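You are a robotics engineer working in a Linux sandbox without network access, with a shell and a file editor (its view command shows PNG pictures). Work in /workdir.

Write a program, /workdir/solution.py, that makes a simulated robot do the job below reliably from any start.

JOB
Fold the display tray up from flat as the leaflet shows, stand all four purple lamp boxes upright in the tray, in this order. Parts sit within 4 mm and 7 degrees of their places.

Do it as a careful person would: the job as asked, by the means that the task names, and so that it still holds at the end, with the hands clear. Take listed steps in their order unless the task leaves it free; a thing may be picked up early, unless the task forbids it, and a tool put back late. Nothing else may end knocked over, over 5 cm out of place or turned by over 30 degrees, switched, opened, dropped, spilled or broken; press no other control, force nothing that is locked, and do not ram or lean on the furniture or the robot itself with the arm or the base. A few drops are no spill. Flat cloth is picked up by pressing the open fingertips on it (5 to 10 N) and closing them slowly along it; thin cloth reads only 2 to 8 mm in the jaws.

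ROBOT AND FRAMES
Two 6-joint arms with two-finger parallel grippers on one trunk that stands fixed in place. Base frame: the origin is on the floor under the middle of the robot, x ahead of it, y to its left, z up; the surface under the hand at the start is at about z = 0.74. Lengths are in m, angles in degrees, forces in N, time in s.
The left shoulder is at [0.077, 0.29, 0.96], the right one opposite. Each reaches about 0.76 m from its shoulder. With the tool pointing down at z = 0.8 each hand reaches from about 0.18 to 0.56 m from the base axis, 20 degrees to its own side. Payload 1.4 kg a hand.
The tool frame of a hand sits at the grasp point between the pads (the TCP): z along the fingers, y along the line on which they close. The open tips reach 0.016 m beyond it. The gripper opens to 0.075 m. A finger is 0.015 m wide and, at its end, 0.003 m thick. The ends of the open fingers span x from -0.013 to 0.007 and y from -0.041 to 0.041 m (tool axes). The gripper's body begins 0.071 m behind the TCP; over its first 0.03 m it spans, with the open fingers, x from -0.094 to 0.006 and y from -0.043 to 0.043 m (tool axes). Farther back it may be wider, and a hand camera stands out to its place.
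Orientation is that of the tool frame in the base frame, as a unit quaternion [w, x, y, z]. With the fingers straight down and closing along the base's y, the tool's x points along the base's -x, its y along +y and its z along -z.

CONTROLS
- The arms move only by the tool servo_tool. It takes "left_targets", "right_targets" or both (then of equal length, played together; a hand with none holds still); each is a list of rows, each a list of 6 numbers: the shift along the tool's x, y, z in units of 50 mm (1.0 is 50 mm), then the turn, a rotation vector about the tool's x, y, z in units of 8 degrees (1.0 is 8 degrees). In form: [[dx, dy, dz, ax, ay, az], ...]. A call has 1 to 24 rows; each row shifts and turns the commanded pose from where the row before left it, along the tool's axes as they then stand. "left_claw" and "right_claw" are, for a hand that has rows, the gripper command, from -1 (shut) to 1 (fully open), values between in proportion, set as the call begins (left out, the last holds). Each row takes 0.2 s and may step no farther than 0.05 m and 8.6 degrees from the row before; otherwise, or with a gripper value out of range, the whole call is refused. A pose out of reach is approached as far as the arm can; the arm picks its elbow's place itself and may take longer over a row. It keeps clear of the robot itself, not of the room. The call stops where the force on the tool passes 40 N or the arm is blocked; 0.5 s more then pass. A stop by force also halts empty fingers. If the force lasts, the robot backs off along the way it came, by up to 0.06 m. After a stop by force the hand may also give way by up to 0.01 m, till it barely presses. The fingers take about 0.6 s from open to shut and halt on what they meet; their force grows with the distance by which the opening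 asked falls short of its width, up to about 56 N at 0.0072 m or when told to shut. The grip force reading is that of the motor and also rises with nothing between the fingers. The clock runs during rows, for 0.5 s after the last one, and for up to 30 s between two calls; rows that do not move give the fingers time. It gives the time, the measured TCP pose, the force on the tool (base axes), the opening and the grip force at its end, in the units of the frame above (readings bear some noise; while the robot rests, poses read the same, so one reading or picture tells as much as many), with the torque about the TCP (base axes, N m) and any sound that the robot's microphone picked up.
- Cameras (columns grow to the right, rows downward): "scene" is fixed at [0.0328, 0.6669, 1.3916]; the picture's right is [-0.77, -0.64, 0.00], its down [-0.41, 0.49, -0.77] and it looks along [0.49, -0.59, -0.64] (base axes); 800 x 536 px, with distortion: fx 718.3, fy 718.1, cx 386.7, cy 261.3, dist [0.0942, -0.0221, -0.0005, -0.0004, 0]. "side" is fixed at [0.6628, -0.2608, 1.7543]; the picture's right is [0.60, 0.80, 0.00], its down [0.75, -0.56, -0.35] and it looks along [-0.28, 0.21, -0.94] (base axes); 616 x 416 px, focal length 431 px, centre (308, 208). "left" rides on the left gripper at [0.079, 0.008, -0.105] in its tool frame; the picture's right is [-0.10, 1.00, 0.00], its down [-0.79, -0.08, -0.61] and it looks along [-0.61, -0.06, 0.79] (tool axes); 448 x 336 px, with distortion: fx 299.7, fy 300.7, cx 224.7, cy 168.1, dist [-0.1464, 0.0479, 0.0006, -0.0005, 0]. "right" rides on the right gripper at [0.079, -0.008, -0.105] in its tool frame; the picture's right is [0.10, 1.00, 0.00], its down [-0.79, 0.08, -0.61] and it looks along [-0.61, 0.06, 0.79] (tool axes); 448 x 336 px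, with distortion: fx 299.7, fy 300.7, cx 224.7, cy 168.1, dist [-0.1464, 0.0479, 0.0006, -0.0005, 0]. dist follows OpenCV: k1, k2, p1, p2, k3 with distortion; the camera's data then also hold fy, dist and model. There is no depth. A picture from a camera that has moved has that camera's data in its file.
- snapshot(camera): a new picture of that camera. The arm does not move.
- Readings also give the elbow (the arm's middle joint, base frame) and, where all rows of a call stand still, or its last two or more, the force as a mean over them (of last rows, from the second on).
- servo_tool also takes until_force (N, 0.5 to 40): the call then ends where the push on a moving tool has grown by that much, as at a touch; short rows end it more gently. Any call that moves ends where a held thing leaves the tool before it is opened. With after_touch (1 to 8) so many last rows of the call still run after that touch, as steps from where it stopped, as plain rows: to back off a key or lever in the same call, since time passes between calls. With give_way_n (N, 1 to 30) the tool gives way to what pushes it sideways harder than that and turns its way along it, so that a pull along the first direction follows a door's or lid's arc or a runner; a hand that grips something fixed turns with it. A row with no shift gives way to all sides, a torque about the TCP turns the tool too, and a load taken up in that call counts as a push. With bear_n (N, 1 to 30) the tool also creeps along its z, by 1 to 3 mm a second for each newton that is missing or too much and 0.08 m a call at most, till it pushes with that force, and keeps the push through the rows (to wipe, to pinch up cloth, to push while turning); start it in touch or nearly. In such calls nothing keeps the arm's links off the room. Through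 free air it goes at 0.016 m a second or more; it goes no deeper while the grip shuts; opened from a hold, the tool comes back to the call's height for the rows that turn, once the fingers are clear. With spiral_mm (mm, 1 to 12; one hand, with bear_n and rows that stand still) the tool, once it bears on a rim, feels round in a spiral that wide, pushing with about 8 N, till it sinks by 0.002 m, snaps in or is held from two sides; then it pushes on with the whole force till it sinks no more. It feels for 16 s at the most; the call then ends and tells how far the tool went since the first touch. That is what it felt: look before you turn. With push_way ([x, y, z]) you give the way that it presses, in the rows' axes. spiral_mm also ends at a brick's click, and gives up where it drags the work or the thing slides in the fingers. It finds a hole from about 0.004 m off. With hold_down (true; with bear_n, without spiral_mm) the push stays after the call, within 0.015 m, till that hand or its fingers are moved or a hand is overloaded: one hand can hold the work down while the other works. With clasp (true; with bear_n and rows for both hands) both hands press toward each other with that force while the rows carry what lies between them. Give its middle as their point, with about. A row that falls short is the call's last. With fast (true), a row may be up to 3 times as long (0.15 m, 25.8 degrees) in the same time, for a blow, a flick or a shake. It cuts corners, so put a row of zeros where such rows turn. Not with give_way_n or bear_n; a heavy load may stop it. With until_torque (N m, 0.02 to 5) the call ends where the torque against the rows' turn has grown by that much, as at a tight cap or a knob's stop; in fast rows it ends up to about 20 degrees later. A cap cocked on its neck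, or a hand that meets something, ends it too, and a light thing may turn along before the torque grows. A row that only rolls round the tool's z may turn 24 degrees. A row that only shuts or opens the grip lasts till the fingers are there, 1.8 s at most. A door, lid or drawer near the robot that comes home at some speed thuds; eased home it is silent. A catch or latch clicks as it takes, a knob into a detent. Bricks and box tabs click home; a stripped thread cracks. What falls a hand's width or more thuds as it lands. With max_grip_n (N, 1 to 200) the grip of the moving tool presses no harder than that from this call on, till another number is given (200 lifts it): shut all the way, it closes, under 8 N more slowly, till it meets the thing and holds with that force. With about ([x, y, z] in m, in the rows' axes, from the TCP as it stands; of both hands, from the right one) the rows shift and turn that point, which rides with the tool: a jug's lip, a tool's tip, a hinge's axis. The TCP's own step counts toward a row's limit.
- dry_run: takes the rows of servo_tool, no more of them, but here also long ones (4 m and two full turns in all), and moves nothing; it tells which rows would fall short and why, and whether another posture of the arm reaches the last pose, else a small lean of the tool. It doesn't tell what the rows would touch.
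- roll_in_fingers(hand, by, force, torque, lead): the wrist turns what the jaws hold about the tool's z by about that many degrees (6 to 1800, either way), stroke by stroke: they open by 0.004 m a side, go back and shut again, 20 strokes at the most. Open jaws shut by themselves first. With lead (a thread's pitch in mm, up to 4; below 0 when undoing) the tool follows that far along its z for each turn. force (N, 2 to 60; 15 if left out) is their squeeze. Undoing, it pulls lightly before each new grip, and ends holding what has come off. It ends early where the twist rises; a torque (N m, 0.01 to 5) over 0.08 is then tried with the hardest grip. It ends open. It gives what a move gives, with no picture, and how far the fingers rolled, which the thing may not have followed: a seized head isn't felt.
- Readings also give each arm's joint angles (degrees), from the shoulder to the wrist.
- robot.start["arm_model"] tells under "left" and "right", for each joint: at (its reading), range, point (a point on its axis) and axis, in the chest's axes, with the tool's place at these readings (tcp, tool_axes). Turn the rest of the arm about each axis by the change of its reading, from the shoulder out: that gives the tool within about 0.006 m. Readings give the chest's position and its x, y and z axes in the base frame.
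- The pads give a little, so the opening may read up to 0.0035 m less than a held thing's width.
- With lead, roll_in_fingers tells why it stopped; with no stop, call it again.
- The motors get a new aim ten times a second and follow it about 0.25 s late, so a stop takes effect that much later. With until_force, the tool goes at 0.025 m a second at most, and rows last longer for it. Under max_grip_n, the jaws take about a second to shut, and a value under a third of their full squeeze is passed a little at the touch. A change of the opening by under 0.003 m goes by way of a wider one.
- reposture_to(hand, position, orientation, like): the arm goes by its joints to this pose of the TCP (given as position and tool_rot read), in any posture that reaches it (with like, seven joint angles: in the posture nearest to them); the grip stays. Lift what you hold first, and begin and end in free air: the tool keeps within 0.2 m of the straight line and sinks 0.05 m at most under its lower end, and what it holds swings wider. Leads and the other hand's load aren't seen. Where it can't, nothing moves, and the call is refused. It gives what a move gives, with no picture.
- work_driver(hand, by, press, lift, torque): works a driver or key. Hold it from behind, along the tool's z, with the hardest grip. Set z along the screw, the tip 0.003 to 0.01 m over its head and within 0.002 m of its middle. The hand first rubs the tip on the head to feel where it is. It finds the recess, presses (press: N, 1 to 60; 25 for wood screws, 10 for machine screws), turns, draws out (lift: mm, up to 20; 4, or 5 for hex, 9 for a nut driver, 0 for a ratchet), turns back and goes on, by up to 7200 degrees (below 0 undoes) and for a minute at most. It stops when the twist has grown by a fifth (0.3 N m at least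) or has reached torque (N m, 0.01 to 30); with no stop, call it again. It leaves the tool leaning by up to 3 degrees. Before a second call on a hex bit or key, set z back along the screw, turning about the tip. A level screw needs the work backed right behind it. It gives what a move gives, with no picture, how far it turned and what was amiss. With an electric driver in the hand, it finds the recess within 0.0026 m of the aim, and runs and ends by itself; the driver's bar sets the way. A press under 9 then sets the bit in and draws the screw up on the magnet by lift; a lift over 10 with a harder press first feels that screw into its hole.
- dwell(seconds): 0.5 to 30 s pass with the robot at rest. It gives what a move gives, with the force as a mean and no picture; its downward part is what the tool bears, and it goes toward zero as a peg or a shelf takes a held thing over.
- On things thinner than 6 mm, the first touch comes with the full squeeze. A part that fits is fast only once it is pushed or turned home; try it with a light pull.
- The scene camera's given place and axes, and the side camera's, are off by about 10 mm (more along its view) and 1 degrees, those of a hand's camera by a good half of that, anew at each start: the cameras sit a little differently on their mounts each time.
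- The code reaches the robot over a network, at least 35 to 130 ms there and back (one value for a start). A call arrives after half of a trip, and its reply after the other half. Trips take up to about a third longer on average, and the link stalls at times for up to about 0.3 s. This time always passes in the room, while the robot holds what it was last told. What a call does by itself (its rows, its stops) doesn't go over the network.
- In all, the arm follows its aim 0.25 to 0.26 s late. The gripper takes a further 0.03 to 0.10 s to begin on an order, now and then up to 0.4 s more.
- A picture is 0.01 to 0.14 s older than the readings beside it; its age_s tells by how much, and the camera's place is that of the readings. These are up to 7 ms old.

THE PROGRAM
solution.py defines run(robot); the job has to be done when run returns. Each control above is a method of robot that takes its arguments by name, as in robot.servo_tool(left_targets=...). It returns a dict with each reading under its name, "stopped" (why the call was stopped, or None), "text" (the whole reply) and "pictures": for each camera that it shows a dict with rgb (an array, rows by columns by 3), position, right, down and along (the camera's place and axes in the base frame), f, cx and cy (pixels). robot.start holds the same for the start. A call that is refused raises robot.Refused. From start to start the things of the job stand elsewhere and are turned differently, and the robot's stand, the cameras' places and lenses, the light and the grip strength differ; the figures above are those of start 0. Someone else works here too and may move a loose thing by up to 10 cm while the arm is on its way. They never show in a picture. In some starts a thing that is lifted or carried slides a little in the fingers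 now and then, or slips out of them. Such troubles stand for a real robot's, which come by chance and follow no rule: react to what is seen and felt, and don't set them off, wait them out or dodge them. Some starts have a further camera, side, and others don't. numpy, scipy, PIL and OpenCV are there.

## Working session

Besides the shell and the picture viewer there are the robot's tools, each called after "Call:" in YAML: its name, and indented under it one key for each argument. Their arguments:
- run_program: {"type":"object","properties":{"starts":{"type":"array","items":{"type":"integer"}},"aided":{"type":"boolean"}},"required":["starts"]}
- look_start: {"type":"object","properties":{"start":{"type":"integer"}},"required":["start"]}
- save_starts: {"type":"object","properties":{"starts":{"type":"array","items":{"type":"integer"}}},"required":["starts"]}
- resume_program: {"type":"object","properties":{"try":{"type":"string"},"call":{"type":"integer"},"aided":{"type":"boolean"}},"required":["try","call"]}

Start 0 reads:
t: 0.0
left_position: [0.3068, 0.1293, 0.9517]
left_tool_rot: [-0.001, 0.002, 1.0, -0.002]
left_wrist_force: [0.3, 0.0, 1.0]
left_moment: [0.01, -0.01, 0.0]
left_grip_width: 0.075
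left_gripper_force: 0.0
left_joint angles: [30.3, 14.5, 0.0, 94.7, 70.8, 89.7, 30.1]
left_elbow: [0.1339, 0.2568, 1.2159]
right_position: [0.3086, -0.1271, 1.0028]
right_tool_rot: [0.001, -0.001, 1.0, 0.003]
right_wrist_force: [0.5, -0.2, -0.3]
right_moment: [-0.01, 0.0, 0.01]
right_grip_width: 0.075
right_gripper_force: 0.0
right_joint angles: [30.5, 14.9, 0.0, 82.5, 82.3, 89.7, 30.3]
right_elbow: [0.136, -0.2549, 1.2151]
chest position: [-0.0, 0.0, 0.96]
chest axes: [[1.0, -0.0002, 0.0], [0.0002, 1.0, 0.0], [0.0, 0.0, 1.0]]
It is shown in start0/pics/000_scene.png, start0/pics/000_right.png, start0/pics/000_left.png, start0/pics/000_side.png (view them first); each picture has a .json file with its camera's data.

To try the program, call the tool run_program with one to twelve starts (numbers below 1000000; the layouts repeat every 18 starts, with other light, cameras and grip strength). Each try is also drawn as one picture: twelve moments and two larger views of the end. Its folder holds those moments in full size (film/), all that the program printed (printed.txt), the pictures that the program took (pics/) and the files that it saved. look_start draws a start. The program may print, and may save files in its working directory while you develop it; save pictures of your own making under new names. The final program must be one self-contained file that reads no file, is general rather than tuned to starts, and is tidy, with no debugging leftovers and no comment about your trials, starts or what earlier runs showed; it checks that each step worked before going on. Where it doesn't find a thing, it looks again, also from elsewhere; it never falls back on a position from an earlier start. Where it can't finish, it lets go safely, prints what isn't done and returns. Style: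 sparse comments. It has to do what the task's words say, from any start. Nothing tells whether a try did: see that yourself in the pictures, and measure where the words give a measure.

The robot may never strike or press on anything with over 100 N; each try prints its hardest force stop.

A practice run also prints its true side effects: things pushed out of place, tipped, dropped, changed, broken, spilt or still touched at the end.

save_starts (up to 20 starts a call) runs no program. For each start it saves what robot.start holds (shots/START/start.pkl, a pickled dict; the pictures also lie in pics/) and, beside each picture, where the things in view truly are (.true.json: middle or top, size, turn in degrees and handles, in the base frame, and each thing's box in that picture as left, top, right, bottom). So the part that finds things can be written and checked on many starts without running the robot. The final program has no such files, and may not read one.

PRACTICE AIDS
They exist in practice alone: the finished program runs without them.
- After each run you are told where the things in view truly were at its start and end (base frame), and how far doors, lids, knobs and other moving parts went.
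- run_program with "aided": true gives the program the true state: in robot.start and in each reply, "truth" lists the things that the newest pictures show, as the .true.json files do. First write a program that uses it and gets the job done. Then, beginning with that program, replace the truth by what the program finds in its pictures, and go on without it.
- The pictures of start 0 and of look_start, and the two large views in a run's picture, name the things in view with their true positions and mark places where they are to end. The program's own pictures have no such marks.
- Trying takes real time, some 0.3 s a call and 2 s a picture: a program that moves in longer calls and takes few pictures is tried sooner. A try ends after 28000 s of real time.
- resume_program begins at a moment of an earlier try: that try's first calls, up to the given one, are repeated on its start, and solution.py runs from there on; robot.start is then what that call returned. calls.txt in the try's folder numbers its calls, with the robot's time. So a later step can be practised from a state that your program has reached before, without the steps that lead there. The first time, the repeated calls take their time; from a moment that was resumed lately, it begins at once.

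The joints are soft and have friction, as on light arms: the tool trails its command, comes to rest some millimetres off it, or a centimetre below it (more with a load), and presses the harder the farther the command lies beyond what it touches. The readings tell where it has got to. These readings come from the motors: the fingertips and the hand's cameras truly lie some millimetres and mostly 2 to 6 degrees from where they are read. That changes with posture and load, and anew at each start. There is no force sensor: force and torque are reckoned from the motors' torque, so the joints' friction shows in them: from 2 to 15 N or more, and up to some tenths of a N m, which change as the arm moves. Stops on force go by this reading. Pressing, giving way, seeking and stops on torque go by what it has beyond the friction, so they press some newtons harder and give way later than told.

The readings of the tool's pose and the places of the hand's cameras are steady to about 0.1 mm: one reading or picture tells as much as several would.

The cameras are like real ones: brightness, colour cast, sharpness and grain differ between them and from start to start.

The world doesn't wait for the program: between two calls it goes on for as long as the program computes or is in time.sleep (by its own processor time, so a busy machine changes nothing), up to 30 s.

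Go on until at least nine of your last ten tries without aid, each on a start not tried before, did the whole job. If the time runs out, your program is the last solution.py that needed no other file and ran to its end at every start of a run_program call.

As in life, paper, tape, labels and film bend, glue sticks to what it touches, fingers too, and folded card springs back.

```bash
cd /workdir; ls -laR . | head -60; for f in start0/pics/*.json; do echo $f; cat $f; echo; done; nproc; free -g; python3 -V; pip list 2>/dev/null
```

```text
.:
total 16
drwxr-xr-x  4 agent agent 4096 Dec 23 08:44 .
drwxr-xr-x 22 root  root  4096 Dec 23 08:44 ..
drwxr-xr-x  2 agent agent 4096 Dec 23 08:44 pics
drwxr-xr-x  3 agent agent 4096 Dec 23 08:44 start0

./pics:
total 8
drwxr-xr-x 2 agent agent 4096 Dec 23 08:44 .
drwxr-xr-x 4 agent agent 4096 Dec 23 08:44 ..

./start0:
total 12
drwxr-xr-x 3 agent agent 4096 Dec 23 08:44 .
drwxr-xr-x 4 agent agent 4096 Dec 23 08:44 ..
drwxr-xr-x 2 agent agent 4096 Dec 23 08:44 pics

./start0/pics:
total 1496
drwxr-xr-x 2 agent agent   4096 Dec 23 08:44 .
drwxr-xr-x 3 agent agent   4096 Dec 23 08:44 ..
-rw-r--r-- 1 agent agent    276 Jan  1  1970 000_left.json
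-rw-r--r-- 1 agent agent 216174 Jan  1  1970 000_left.png
-rw-r--r-- 1 agent agent    277 Jan  1  1970 000_right.json
-rw-r--r-- 1 agent agent 223909 Jan  1  1970 000_right.png
-rw-r--r-- 1 agent agent    278 Jan  1  1970 000_scene.json
-rw-r--r-- 1 agent agent 648266 Jan  1  1970 000_scene.png
-rw-r--r-- 1 agent agent    196 Jan  1  1970 000_side.json
-rw-r--r-- 1 agent agent 412778 Jan  1  1970 000_side.png
start0/pics/000_left.json
{"position": [0.2283, 0.138, 1.0573], "right": [0.102, 0.9948, -0.0039], "down": [0.788, -0.0784, 0.6107], "along": [0.6072, -0.0653, -0.7919], "f": 299.7, "cx": 224.7, "cy": 168.1, "fy": 300.7, "dist": [-0.1464, 0.0479, 0.0006, -0.0005, 0], "model": "radial", "age_s": 0.051}
start0/pics/000_right.json
{"position": [0.2289, -0.136, 1.1075], "right": [-0.0986, 0.9951, 0.0078], "down": [0.7866, 0.0731, 0.6132], "along": [0.6096, 0.0666, -0.7899], "f": 299.7, "cx": 224.7, "cy": 168.1, "fy": 300.7, "dist": [-0.1464, 0.0479, 0.0006, -0.0005, 0], "model": "radial", "age_s": 0.049}
start0/pics/000_scene.json
{"position": [0.0328, 0.6669, 1.3916], "right": [-0.7681, -0.6403, 0.0], "down": [-0.4082, 0.4897, -0.7704], "along": [0.4933, -0.5918, -0.6375], "f": 718.3, "cx": 386.7, "cy": 261.3, "fy": 718.1, "dist": [0.0942, -0.0221, -0.0005, -0.0004, 0], "model": "radial", "age_s": 0.02}
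start0/pics/000_side.json
{"position": [0.6628, -0.2608, 1.7543], "right": [0.6005, 0.7997, 0.0], "down": [0.7492, -0.5626, -0.3497], "along": [-0.2796, 0.21, -0.9369], "f": 430.9, "cx": 308.0, "cy": 208.0, "age_s": 0.029}
2
               total        used        free      shared  buff/cache   available
Mem:               3           0           3           0           0           3
Swap:              0           0           0
Python 3.13.15
```

View /workdir/start0/pics/000_scene.png

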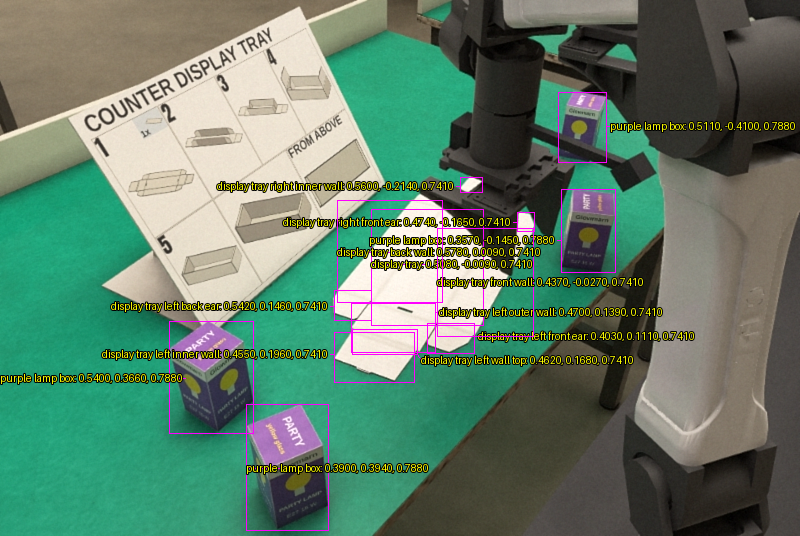

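View /workdir/start0/pics/000_right.png

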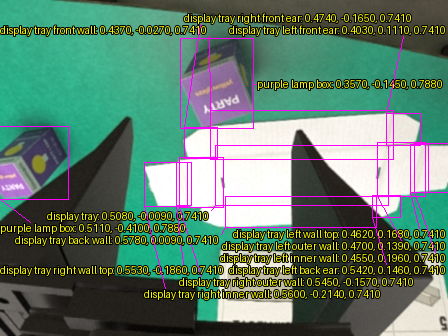

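View /workdir/start0/pics/000_left.png

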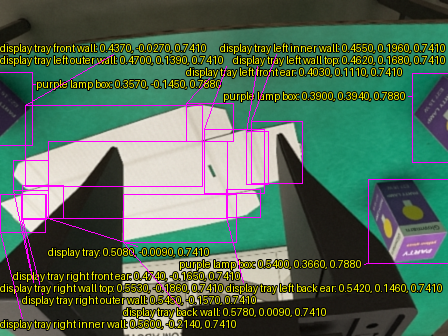

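View /workdir/start0/pics/000_side.png

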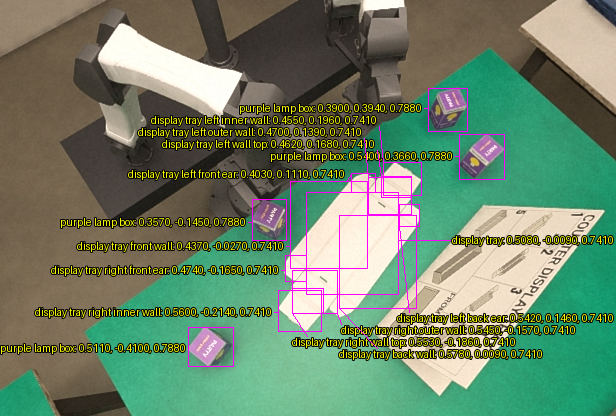

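Call:
save_starts:
  starts: [0,1,2,3,4,5,6,7,8,9,10,11,12,13,14,15,16,17]

```text
shots/0: start.pkl, pics/000_scene.true.json, pics/000_right.true.json, pics/000_left.true.json, pics/000_side.true.json
shots/1: start.pkl, pics/000_scene.true.json, pics/000_right.true.json, pics/000_left.true.json, pics/000_side.true.json
shots/2: start.pkl, pics/000_scene.true.json, pics/000_right.true.json, pics/000_left.true.json, pics/000_side.true.json
shots/3: start.pkl, pics/000_scene.true.json, pics/000_right.true.json, pics/000_left.true.json, pics/000_side.true.json
shots/4: start.pkl, pics/000_scene.true.json, pics/000_right.true.json, pics/000_left.true.json, pics/000_side.true.json
shots/5: start.pkl, pics/000_scene.true.json, pics/000_right.true.json, pics/000_left.true.json, pics/000_side.true.json
start 6: the simulator could not run this start; take another
shots/7: start.pkl, pics/000_scene.true.json, pics/000_right.true.json, pics/000_left.true.json, pics/000_side.true.json
shots/8: start.pkl, pics/000_scene.true.json, pics/000_right.true.json, pics/000_left.true.json, pics/000_side.true.json
shots/9: start.pkl, pics/000_scene.true.json, pics/000_right.true.json, pics/000_left.true.json, pics/000_side.true.json
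shots/10: start.pkl, pics/000_scene.true.json, pics/000_right.true.json, pics/000_left.true.json, pics/000_side.true.json
shots/11: start.pkl, pics/000_scene.true.json, pics/000_right.true.json, pics/000_left.true.json, pics/000_side.true.json
shots/12: start.pkl, pics/000_scene.true.json, pics/000_right.true.json, pics/000_left.true.json, pics/000_side.true.json
shots/13: start.pkl, pics/000_scene.true.json, pics/000_right.true.json, pics/000_left.true.json, pics/000_side.true.json
shots/14: start.pkl, pics/000_scene.true.json, pics/000_right.true.json, pics/000_left.true.json, pics/000_side.true.json
shots/15: start.pkl, pics/000_scene.true.json, pics/000_right.true.json, pics/000_left.true.json, pics/000_side.true.json
shots/16: start.pkl, pics/000_scene.true.json, pics/000_right.true.json, pics/000_left.true.json, pics/000_side.true.json
shots/17: start.pkl, pics/000_scene.true.json, pics/000_right.true.json, pics/000_left.true.json, pics/000_side.true.json
```

```bash
cd /workdir; ls shots/0 shots/0/pics; cat shots/0/pics/000_scene.true.json; echo; python3 -c "
import pickle
d=pickle.load(open('shots/0/start.pkl','rb'))
for k,v in d.items():
    if k=='pictures':
        for c,p in v.items(): print(c,{a:(b if a!='rgb' else b.shape) for a,b in p.items()})
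    else: print(k,':',v)
"; python3 -c "import cv2,scipy,numpy;print(cv2.__version__,scipy.__version__,numpy.__version__)"; python3 -c "import mujoco"; python3 -c "import matplotlib"
```

```text
shots/0:
pics
start.pkl

shots/0/pics:
000_left.json
000_left.png
000_left.true.json
000_right.json
000_right.png
000_right.true.json
000_scene.json
000_scene.png
000_scene.true.json
000_side.json
000_side.png
000_side.true.json
{"time_s": 0.0, "things": [{"name": "display tray", "centre": [0.508, -0.009, 0.741], "size": [0.251, 0.093, 0.003], "yaw": -76.0, "tilt": 0, "foot_top_z": [0.74, 0.743], "box": [371, 209, 483, 325]}, {"name": "purple lamp box", "centre": [0.39, 0.394, 0.788], "size": [0.054, 0.054, 0.097], "yaw": 158.0, "tilt": 0, "foot_top_z": [0.74, 0.837], "box": [246, 404, 328, 530]}, {"name": "purple lamp box", "centre": [0.54, 0.366, 0.788], "size": [0.054, 0.054, 0.097], "yaw": -86.0, "tilt": 0, "foot_top_z": [0.74, 0.837], "box": [169, 321, 253, 433]}, {"name": "purple lamp box", "centre": [0.357, -0.145, 0.788], "size": [0.054, 0.054, 0.097], "yaw": -62.0, "tilt": 0, "foot_top_z": [0.74, 0.837], "box": [561, 189, 615, 272]}, {"name": "purple lamp box", "centre": [0.511, -0.41, 0.788], "size": [0.054, 0.054, 0.097], "yaw": -73.0, "tilt": 0, "foot_top_z": [0.74, 0.837], "box": [558, 92, 606, 162]}, {"name": "display tray left front ear", "centre": [0.403, 0.111, 0.741], "handles": [[0.403, 0.126, 0.741]], "moves": "turns", "axis": [0.97, 0.25, 0.0], "pivot": [0.406, 0.091, 0.741], "now": 0.0, "shut_open": [90.0, 0.0], "box": [427, 323, 474, 353]}, {"name": "display tray left wall top", "centre": [0.462, 0.168, 0.741], "moves": "turns", "axis": [0.97, 0.25, 0.0], "pivot": [0.463, 0.164, 0.741], "now": -0.0, "shut_open": [90.0, 0.0], "box": [352, 329, 417, 354]}, {"name":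 "display tray left outer wall", "centre": [0.47, 0.139, 0.741], "moves": "turns", "axis": [0.97, 0.25, 0.0], "pivot": [0.476, 0.113, 0.741], "now": 0.0, "shut_open": [90.0, 0.0], "box": [351, 303, 435, 352]}, {"name": "display tray left inner wall", "centre": [0.455, 0.196, 0.741], "handles": [[0.451, 0.213, 0.741]], "moves": "turns", "axis": [0.97, 0.25, 0.0], "pivot": [0.462, 0.171, 0.741], "now": -0.0, "shut_open": [90.0, 0.0], "box": [334, 332, 414, 382]}, {"name": "display tray front wall", "centre": [0.437, -0.027, 0.741], "moves": "turns", "axis": [-0.25, 0.97, 0.0], "pivot": [0.462, -0.021, 0.741], "now": -0.0, "shut_open": [90.0, 0.0], "box": [437, 228, 533, 336]}, {"name": "display tray right front ear", "centre": [0.474, -0.165, 0.741], "handles": [[0.481, -0.178, 0.741]], "moves": "turns", "axis": [-0.97, -0.25, 0.0], "pivot": [0.466, -0.146, 0.741], "now": 0.0, "shut_open": [90.0, 0.0], "box": [517, 212, 534, 231]}, {"name": "display tray left back ear", "centre": [0.542, 0.146, 0.741], "handles": [[0.534, 0.16, 0.741]], "moves": "turns", "axis": [0.97, 0.25, 0.0], "pivot": [0.549, 0.128, 0.741], "now": 0.0, "shut_open": [90.0, 0.0], "box": [334, 290, 371, 320]}, {"name": "display tray right outer wall", "centre": [0.545, -0.157, 0.741], "moves": "turns", "axis": [-0.97, -0.25, 0.0], "pivot": [0.539, -0.131, 0.741], "now": 0.0, "shut_open": [90.0, 0.0]}, {"name": "display tray right wall top", "centre": [0.553, -0.186, 0.741], "moves": "turns", "axis": [-0.97, -0.25, 0.0], "pivot": [0.552, -0.182, 0.741], "now": -0.0, "shut_open": [90.0, 0.0]}, {"name": "display tray back wall", "centre": [0.578, 0.009, 0.741], "moves": "turns", "axis": [0.25, -0.97, 0.0], "pivot": [0.553, 0.002, 0.741], "now": -0.0, "shut_open": [90.0, 0.0], "box": [337, 200, 442, 302]}, {"name":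 "display tray right inner wall", "centre": [0.56, -0.214, 0.741], "handles": [[0.564, -0.232, 0.741]], "moves": "turns", "axis": [-0.97, -0.25, 0.0], "pivot": [0.553, -0.189, 0.741], "now": -0.0, "shut_open": [90.0, 0.0], "box": [460, 177, 482, 192]}]}
stopped : None
text : t: 0.0
left_position: [0.3068, 0.1293, 0.9517]
left_tool_rot: [-0.001, 0.002, 1.0, -0.002]
left_wrist_force: [0.3, 0.0, 1.0]
left_moment: [0.01, -0.01, 0.0]
left_grip_width: 0.075
left_gripper_force: 0.0
left_joint angles: [30.3, 14.5, 0.0, 94.7, 70.8, 89.7, 30.1]
left_elbow: [0.1339, 0.2568, 1.2159]
right_position: [0.3086, -0.1271, 1.0028]
right_tool_rot: [0.001, -0.001, 1.0, 0.003]
right_wrist_force: [0.5, -0.2, -0.3]
right_moment: [-0.01, 0.0, 0.01]
right_grip_width: 0.075
right_gripper_force: 0.0
right_joint angles: [30.5, 14.9, 0.0, 82.5, 82.3, 89.7, 30.3]
right_elbow: [0.136, -0.2549, 1.2151]
chest position: [-0.0, 0.0, 0.96]
chest axes: [[1.0, -0.0002, 0.0], [0.0002, 1.0, 0.0], [0.0, 0.0, 1.0]]
t : 0.0
left_position : [0.3068, 0.1293, 0.9517]
left_tool_rot : [-0.001, 0.002, 1.0, -0.002]
left_wrist_force : [0.3, 0.0, 1.0]
left_moment : [0.01, -0.01, 0.0]
left_grip_width : 0.075
left_gripper_force : 0.0
left_joint angles : [30.3, 14.5, 0.0, 94.7, 70.8, 89.7, 30.1]
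left_elbow : [0.1339, 0.2568, 1.2159]
right_position : [0.3086, -0.1271, 1.0028]
right_tool_rot : [0.001, -0.001, 1.0, 0.003]
right_wrist_force : [0.5, -0.2, -0.3]
right_moment : [-0.01, 0.0, 0.01]
right_grip_width : 0.075
right_gripper_force : 0.0
right_joint angles : [30.5, 14.9, 0.0, 82.5, 82.3, 89.7, 30.3]
right_elbow : [0.136, -0.2549, 1.2151]
chest position : [-0.0, 0.0, 0.96]
chest axes : [[1.0, -0.0002, 0.0], [0.0002, 1.0, 0.0], [0.0, 0.0, 1.0]]
scene {'position': array([0.0328, 0.6669, 1.3916]), 'right': array([-0.7681, -0.6403,  0.    ]), 'down': array([-0.4082,  0.4897, -0.7704]), 'along': array([ 0.4933, -0.5918, -0.6375]), 'f': 718.3, 'cx': 386.7, 'cy': 261.3, 'fy': 718.1, 'dist': array([ 0.0942, -0.0221, -0.0005, -0.0004,  0.    ]), 'model': 'radial', 'age_s': 0.02, 'rgb': (536, 800, 3)}
right {'position': array([ 0.2289, -0.136 ,  1.1075]), 'right': array([-0.0986,  0.9951,  0.0078]), 'down': array([0.7866, 0.0731, 0.6132]), 'along': array([ 0.6096,  0.0666, -0.7899]), 'f': 299.7, 'cx': 224.7, 'cy': 168.1, 'fy': 300.7, 'dist': array([-0.1464,  0.0479,  0.0006, -0.0005,  0.    ]), 'model': 'radial', 'age_s': 0.049, 'rgb': (336, 448, 3)}
left {'position': array([0.2283, 0.138 , 1.0573]), 'right': array([ 0.102 ,  0.9948, -0.0039]), 'down': array([ 0.788 , -0.0784,  0.6107]), 'along': array([ 0.6072, -0.0653, -0.7919]), 'f': 299.7, 'cx': 224.7, 'cy': 168.1, 'fy': 300.7, 'dist': array([-0.1464,  0.0479,  0.0006, -0.0005,  0.    ]), 'model': 'radial', 'age_s': 0.051, 'rgb': (336, 448, 3)}
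side {'position': array([ 0.6628, -0.2608,  1.7543]), 'right': array([0.6005, 0.7997, 0.    ]), 'down': array([ 0.7492, -0.5626, -0.3497]), 'along': array([-0.2796,  0.21  , -0.9369]), 'f': 430.9, 'cx': 308.0, 'cy': 208.0, 'age_s': 0.029, 'rgb': (416, 616, 3)}
arm_model : {'left': {'at': [30.33, 14.48, 0.0, 94.67, 70.8, 89.74, 30.13], 'range': [[-148.0, 173.0], [-88.0, 118.0], [0.0, 0.0], [2.0, 175.0], [-88.0, 88.0], [2.0, 178.0], [-118.0, 118.0]], 'point': [[0.06, 0.3, -0.0409], [0.0772, 0.2899, 0.0], [0.0772, 0.2899, 0.0], [0.1342, 0.2565, 0.2556], [0.351, 0.1297, 0.2319], [0.3851, 0.1097, 0.158], [0.351, 0.1295, 0.1226]], 'axis': [[0.0, 0.0, -1.0], [0.505, 0.8631, 0.0], [0.0, 0.0, 0.0], [0.505, 0.8631, 0.0], [0.505, 0.8631, 0.0], [0.8631, -0.505, 0.0009], [0.0015, 0.0043, 1.0]], 'slides': [False, False, False, False, False, False, False], 'tcp': [0.3068, 0.1291, -0.0083], 'tool_axes': [[-1.0, 0.0035, 0.0015], [0.0035, 1.0, -0.0043], [-0.0015, -0.0043, -1.0]]}, 'right': {'at': [30.47, 14.92, 0.0, 82.45, 82.34, 89.69, 30.34], 'range': [[-148.0, 173.0], [-88.0, 118.0], [0.0, 0.0], [2.0, 175.0], [-88.0, 88.0], [2.0, 178.0], [-118.0, 118.0]], 'point': [[0.06, -0.3, -0.0409], [0.0772, -0.2898, 0.0], [0.0772, -0.2898, 0.0], [0.1358, -0.2554, 0.2551], [0.3519, -0.1283, 0.2832], [0.3863, -0.1081, 0.2094], [0.3523, -0.1278, 0.1739]], 'axis': [[0.0, 0.0, 1.0], [-0.507, 0.8619, 0.0], [0.0, 0.0, 0.0], [-0.507, 0.8619, 0.0], [-0.507, 0.8619, 0.0], [-0.8619, -0.507, -0.005], [0.0015, 0.0073, -1.0]], 'slides': [False, False, False, False, False, False, False], 'tcp': [0.3085, -0.127, 0.0428], 'tool_axes': [[-1.0, -0.0023, -0.0016], [-0.0023, 1.0, 0.0073], [0.0015, 0.0073, -1.0]]}}
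4.12.0 1.16.1 2.3.5Traceback (most recent call last):
  File "<string>", line 1, in <module>
    import matplotlib
ModuleNotFoundError: No module named 'matplotlib'
```

View /workdir/shots/0/pics/000_scene.png

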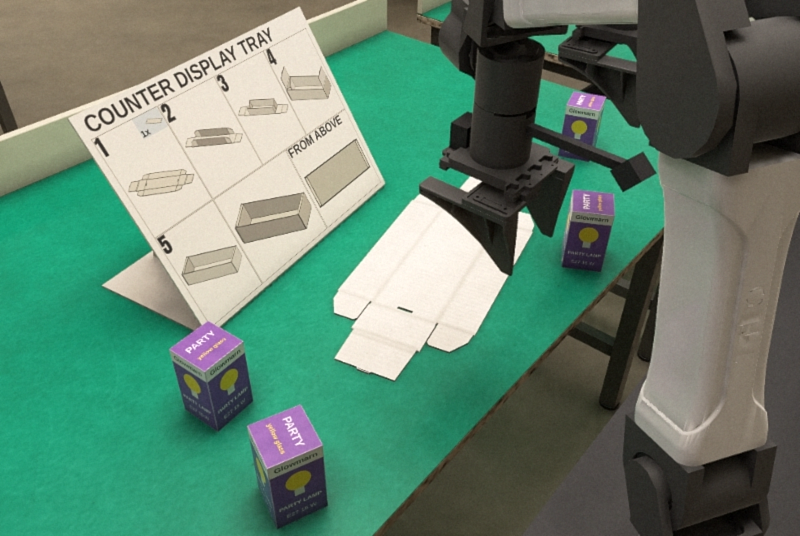

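```bash
cd /workdir; python3 -c "import mujoco; print(mujoco.__version__)"; python3 -m pip list 2>/dev/null | head -50; mkdir -p tmp; python3 -c "
import cv2,numpy as np
im=cv2.imread('shots/0/pics/000_scene.png')
src=np.float32([[68,118],[300,7],[386,184],[208,332]])
dst=np.float32([[0,0],[1400,0],[1400,1000],[0,1000]])
H=cv2.getPerspectiveTransform(src,dst)
cv2.imwrite('tmp/leaf.png',cv2.warpPerspective(im,H,(1400,1000),flags=cv2.INTER_CUBIC))
ims=[cv2.resize(cv2.imread(f'shots/{i}/pics/000_scene.png'),(600,402)) for i in [0,1,2,3,4,5,7,8,9]]
cv2.imwrite('tmp/m1.png',np.vstack([np.hstack(ims[i:i+3]) for i in (0,3,6)]))
ims=[cv2.resize(cv2.imread(f'shots/{i}/pics/000_scene.png'),(600,402)) for i in [10,11,12,13,14,15,16,17,17]]
cv2.imwrite('tmp/m2.png',np.vstack([np.hstack(ims[i:i+3]) for i in (0,3,6)]))
"
python3 - <<'E'
import json,glob
for i in [0,1,2,3,4,5,7,8,9,10,11,12,13,14,15,16,17]:
    d=json.load(open(f'/workdir/shots/{i}/pics/000_scene.true.json'))
    print(i,[(t['name'][:12],t['centre'][:2],t['yaw'],t['size'],t['foot_top_z']) for t in d['things'] if 'yaw' in t and t['name']=='display tray'])
    print('    ',[(t['name'],t['centre'][:2],t['yaw'],t['size']) for t in d['things'] if 'yaw' in t and t['name']!='display tray'])
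E
```

```text
3.10.0
0 [('display tray', [0.508, -0.009], -76.0, [0.251, 0.093, 0.003], [0.74, 0.743])]
     [('purple lamp box', [0.39, 0.394], 158.0, [0.054, 0.054, 0.097]), ('purple lamp box', [0.54, 0.366], -86.0, [0.054, 0.054, 0.097]), ('purple lamp box', [0.357, -0.145], -62.0, [0.054, 0.054, 0.097]), ('purple lamp box', [0.511, -0.41], -73.0, [0.054, 0.054, 0.097])]
1 [('display tray', [0.39, -0.09], -101.0, [0.251, 0.093, 0.003], [0.74, 0.743])]
     [('purple lamp box', [0.215, 0.101], 90.0, [0.054, 0.054, 0.097]), ('purple lamp box', [0.215, 0.018], -77.0, [0.054, 0.054, 0.097]), ('purple lamp box', [0.477, -0.409], -13.0, [0.054, 0.054, 0.097]), ('purple lamp box', [0.383, -0.457], 89.0, [0.054, 0.054, 0.097])]
2 [('display tray', [0.488, -0.172], 128.0, [0.251, 0.093, 0.003], [0.74, 0.743])]
     [('purple lamp box', [0.476, 0.083], -166.0, [0.054, 0.054, 0.097]), ('purple lamp box', [0.622, 0.052], 146.0, [0.054, 0.054, 0.097]), ('purple lamp box', [0.521, -0.464], 158.0, [0.054, 0.054, 0.097]), ('purple lamp box', [0.426, -0.365], 27.0, [0.054, 0.054, 0.097])]
3 [('display tray', [0.527, 0.013], -91.0, [0.251, 0.093, 0.003], [0.74, 0.743])]
     [('purple lamp box', [0.359, -0.014], 91.0, [0.054, 0.054, 0.097]), ('purple lamp box', [0.393, 0.18], -11.0, [0.054, 0.054, 0.097]), ('purple lamp box', [0.411, -0.383], -106.0, [0.054, 0.054, 0.097]), ('purple lamp box', [0.388, -0.235], -24.0, [0.054, 0.054, 0.097])]
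4 [('display tray', [0.45, -0.003], -73.0, [0.251, 0.093, 0.003], [0.74, 0.743])]
     [('purple lamp box', [0.437, 0.366], -159.0, [0.054, 0.054, 0.097]), ('purple lamp box', [0.635, 0.286], -118.0, [0.054, 0.054, 0.097]), ('purple lamp box', [0.603, -0.319], 151.0, [0.054, 0.054, 0.097]), ('purple lamp box', [0.347, -0.261], -51.0, [0.054, 0.054, 0.097])]
5 [('display tray', [0.367, -0.108], 131.0, [0.251, 0.093, 0.003], [0.74, 0.743])]
     [('purple lamp box', [0.497, 0.083], 124.0, [0.054, 0.054, 0.097]), ('purple lamp box', [0.269, 0.167], 19.0, [0.054, 0.054, 0.097]), ('purple lamp box', [0.284, -0.345], -9.0, [0.054, 0.054, 0.097]), ('purple lamp box', [0.475, -0.39], -63.0, [0.054, 0.054, 0.097])]
7 [('display tray', [0.512, -0.013], -90.0, [0.251, 0.093, 0.003], [0.74, 0.743])]
     [('purple lamp box', [0.375, 0.126], -124.0, [0.054, 0.054, 0.097]), ('purple lamp box', [0.58, 0.284], 42.0, [0.054, 0.054, 0.097]), ('purple lamp box', [0.618, -0.292], 79.0, [0.054, 0.054, 0.097]), ('purple lamp box', [0.596, -0.474], -127.0, [0.054, 0.054, 0.097])]
8 [('display tray', [0.517, 0.008], -126.0, [0.251, 0.093, 0.003], [0.74, 0.743])]
     [('purple lamp box', [0.613, 0.399], 17.0, [0.054, 0.054, 0.097]), ('purple lamp box', [0.413, 0.233], 7.0, [0.054, 0.054, 0.097]), ('purple lamp box', [0.453, -0.329], 126.0, [0.054, 0.054, 0.097]), ('purple lamp box', [0.577, -0.255], -71.0, [0.054, 0.054, 0.097])]
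9 [('display tray', [0.382, -0.144], 111.0, [0.251, 0.093, 0.003], [0.74, 0.743])]
     [('purple lamp box', [0.216, 0.127], -43.0, [0.054, 0.054, 0.097]), ('purple lamp box', [0.29, 0.246], 160.0, [0.054, 0.054, 0.097]), ('purple lamp box', [0.235, -0.186], -140.0, [0.054, 0.054, 0.097]), ('purple lamp box', [0.638, -0.346], -47.0, [0.054, 0.054, 0.097])]
10 [('display tray', [0.446, -0.045], -79.0, [0.251, 0.093, 0.003], [0.74, 0.743])]
     [('purple lamp box', [0.259, 0.069], 120.0, [0.054, 0.054, 0.097]), ('purple lamp box', [0.492, 0.241], 106.0, [0.054, 0.054, 0.097]), ('purple lamp box', [0.327, -0.347], 111.0, [0.054, 0.054, 0.097]), ('purple lamp box', [0.366, -0.457], 82.0, [0.054, 0.054, 0.097])]
11 [('display tray', [0.45, 0.052], -109.0, [0.251, 0.093, 0.003], [0.74, 0.743])]
     [('purple lamp box', [0.465, 0.368], -140.0, [0.054, 0.054, 0.097]), ('purple lamp box', [0.633, 0.226], -148.0, [0.054, 0.054, 0.097]), ('purple lamp box', [0.264, -0.213], -7.0, [0.054, 0.054, 0.097]), ('purple lamp box', [0.319, -0.366], 17.0, [0.054, 0.054, 0.097])]
12 [('display tray', [0.434, -0.17], -110.0, [0.251, 0.093, 0.003], [0.74, 0.743])]
     [('purple lamp box', [0.433, 0.214], 74.0, [0.054, 0.054, 0.097]), ('purple lamp box', [0.613, 0.187], -77.0, [0.054, 0.054, 0.097]), ('purple lamp box', [0.265, -0.244], -109.0, [0.054, 0.054, 0.097]), ('purple lamp box', [0.598, -0.22], 24.0, [0.054, 0.054, 0.097])]
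13 [('display tray', [0.457, -0.028], -87.0, [0.251, 0.093, 0.003], [0.74, 0.743])]
     [('purple lamp box', [0.603, 0.226], 28.0, [0.054, 0.054, 0.097]), ('purple lamp box', [0.534, 0.383], -4.0, [0.054, 0.054, 0.097]), ('purple lamp box', [0.338, -0.356], 146.0, [0.054, 0.054, 0.097]), ('purple lamp box', [0.614, -0.165], -142.0, [0.054, 0.054, 0.097])]
14 [('display tray', [0.448, 0.009], -82.0, [0.251, 0.093, 0.003], [0.74, 0.743])]
     [('purple lamp box', [0.368, 0.335], -58.0, [0.054, 0.054, 0.097]), ('purple lamp box', [0.492, 0.457], -49.0, [0.054, 0.054, 0.097]), ('purple lamp box', [0.254, -0.219], -87.0, [0.054, 0.054, 0.097]), ('purple lamp box', [0.563, -0.341], 0.0, [0.054, 0.054, 0.097])]
15 [('display tray', [0.363, -0.128], -84.0, [0.251, 0.093, 0.003], [0.74, 0.743])]
     [('purple lamp box', [0.495, 0.204], 86.0, [0.054, 0.054, 0.097]), ('purple lamp box', [0.42, 0.282], 172.0, [0.054, 0.054, 0.097]), ('purple lamp box', [0.61, -0.486], -166.0, [0.054, 0.054, 0.097]), ('purple lamp box', [0.282, -0.524], 2.0, [0.054, 0.054, 0.097])]
16 [('display tray', [0.356, 0.003], -100.0, [0.251, 0.093, 0.003], [0.74, 0.743])]
     [('purple lamp box', [0.556, 0.165], 80.0, [0.054, 0.054, 0.097]), ('purple lamp box', [0.503, 0.361], -171.0, [0.054, 0.054, 0.097]), ('purple lamp box', [0.546, -0.193], -86.0, [0.054, 0.054, 0.097]), ('purple lamp box', [0.536, -0.336], -127.0, [0.054, 0.054, 0.097])]
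17 [('display tray', [0.376, -0.001], -93.0, [0.251, 0.093, 0.003], [0.74, 0.743])]
     [('purple lamp box', [0.528, 0.413], 162.0, [0.054, 0.054, 0.097]), ('purple lamp box', [0.399, 0.424], 149.0, [0.054, 0.054, 0.097]), ('purple lamp box', [0.563, -0.213], -125.0, [0.054, 0.054, 0.097]), ('purple lamp box', [0.601, -0.044], 166.0, [0.054, 0.054, 0.097])]
```

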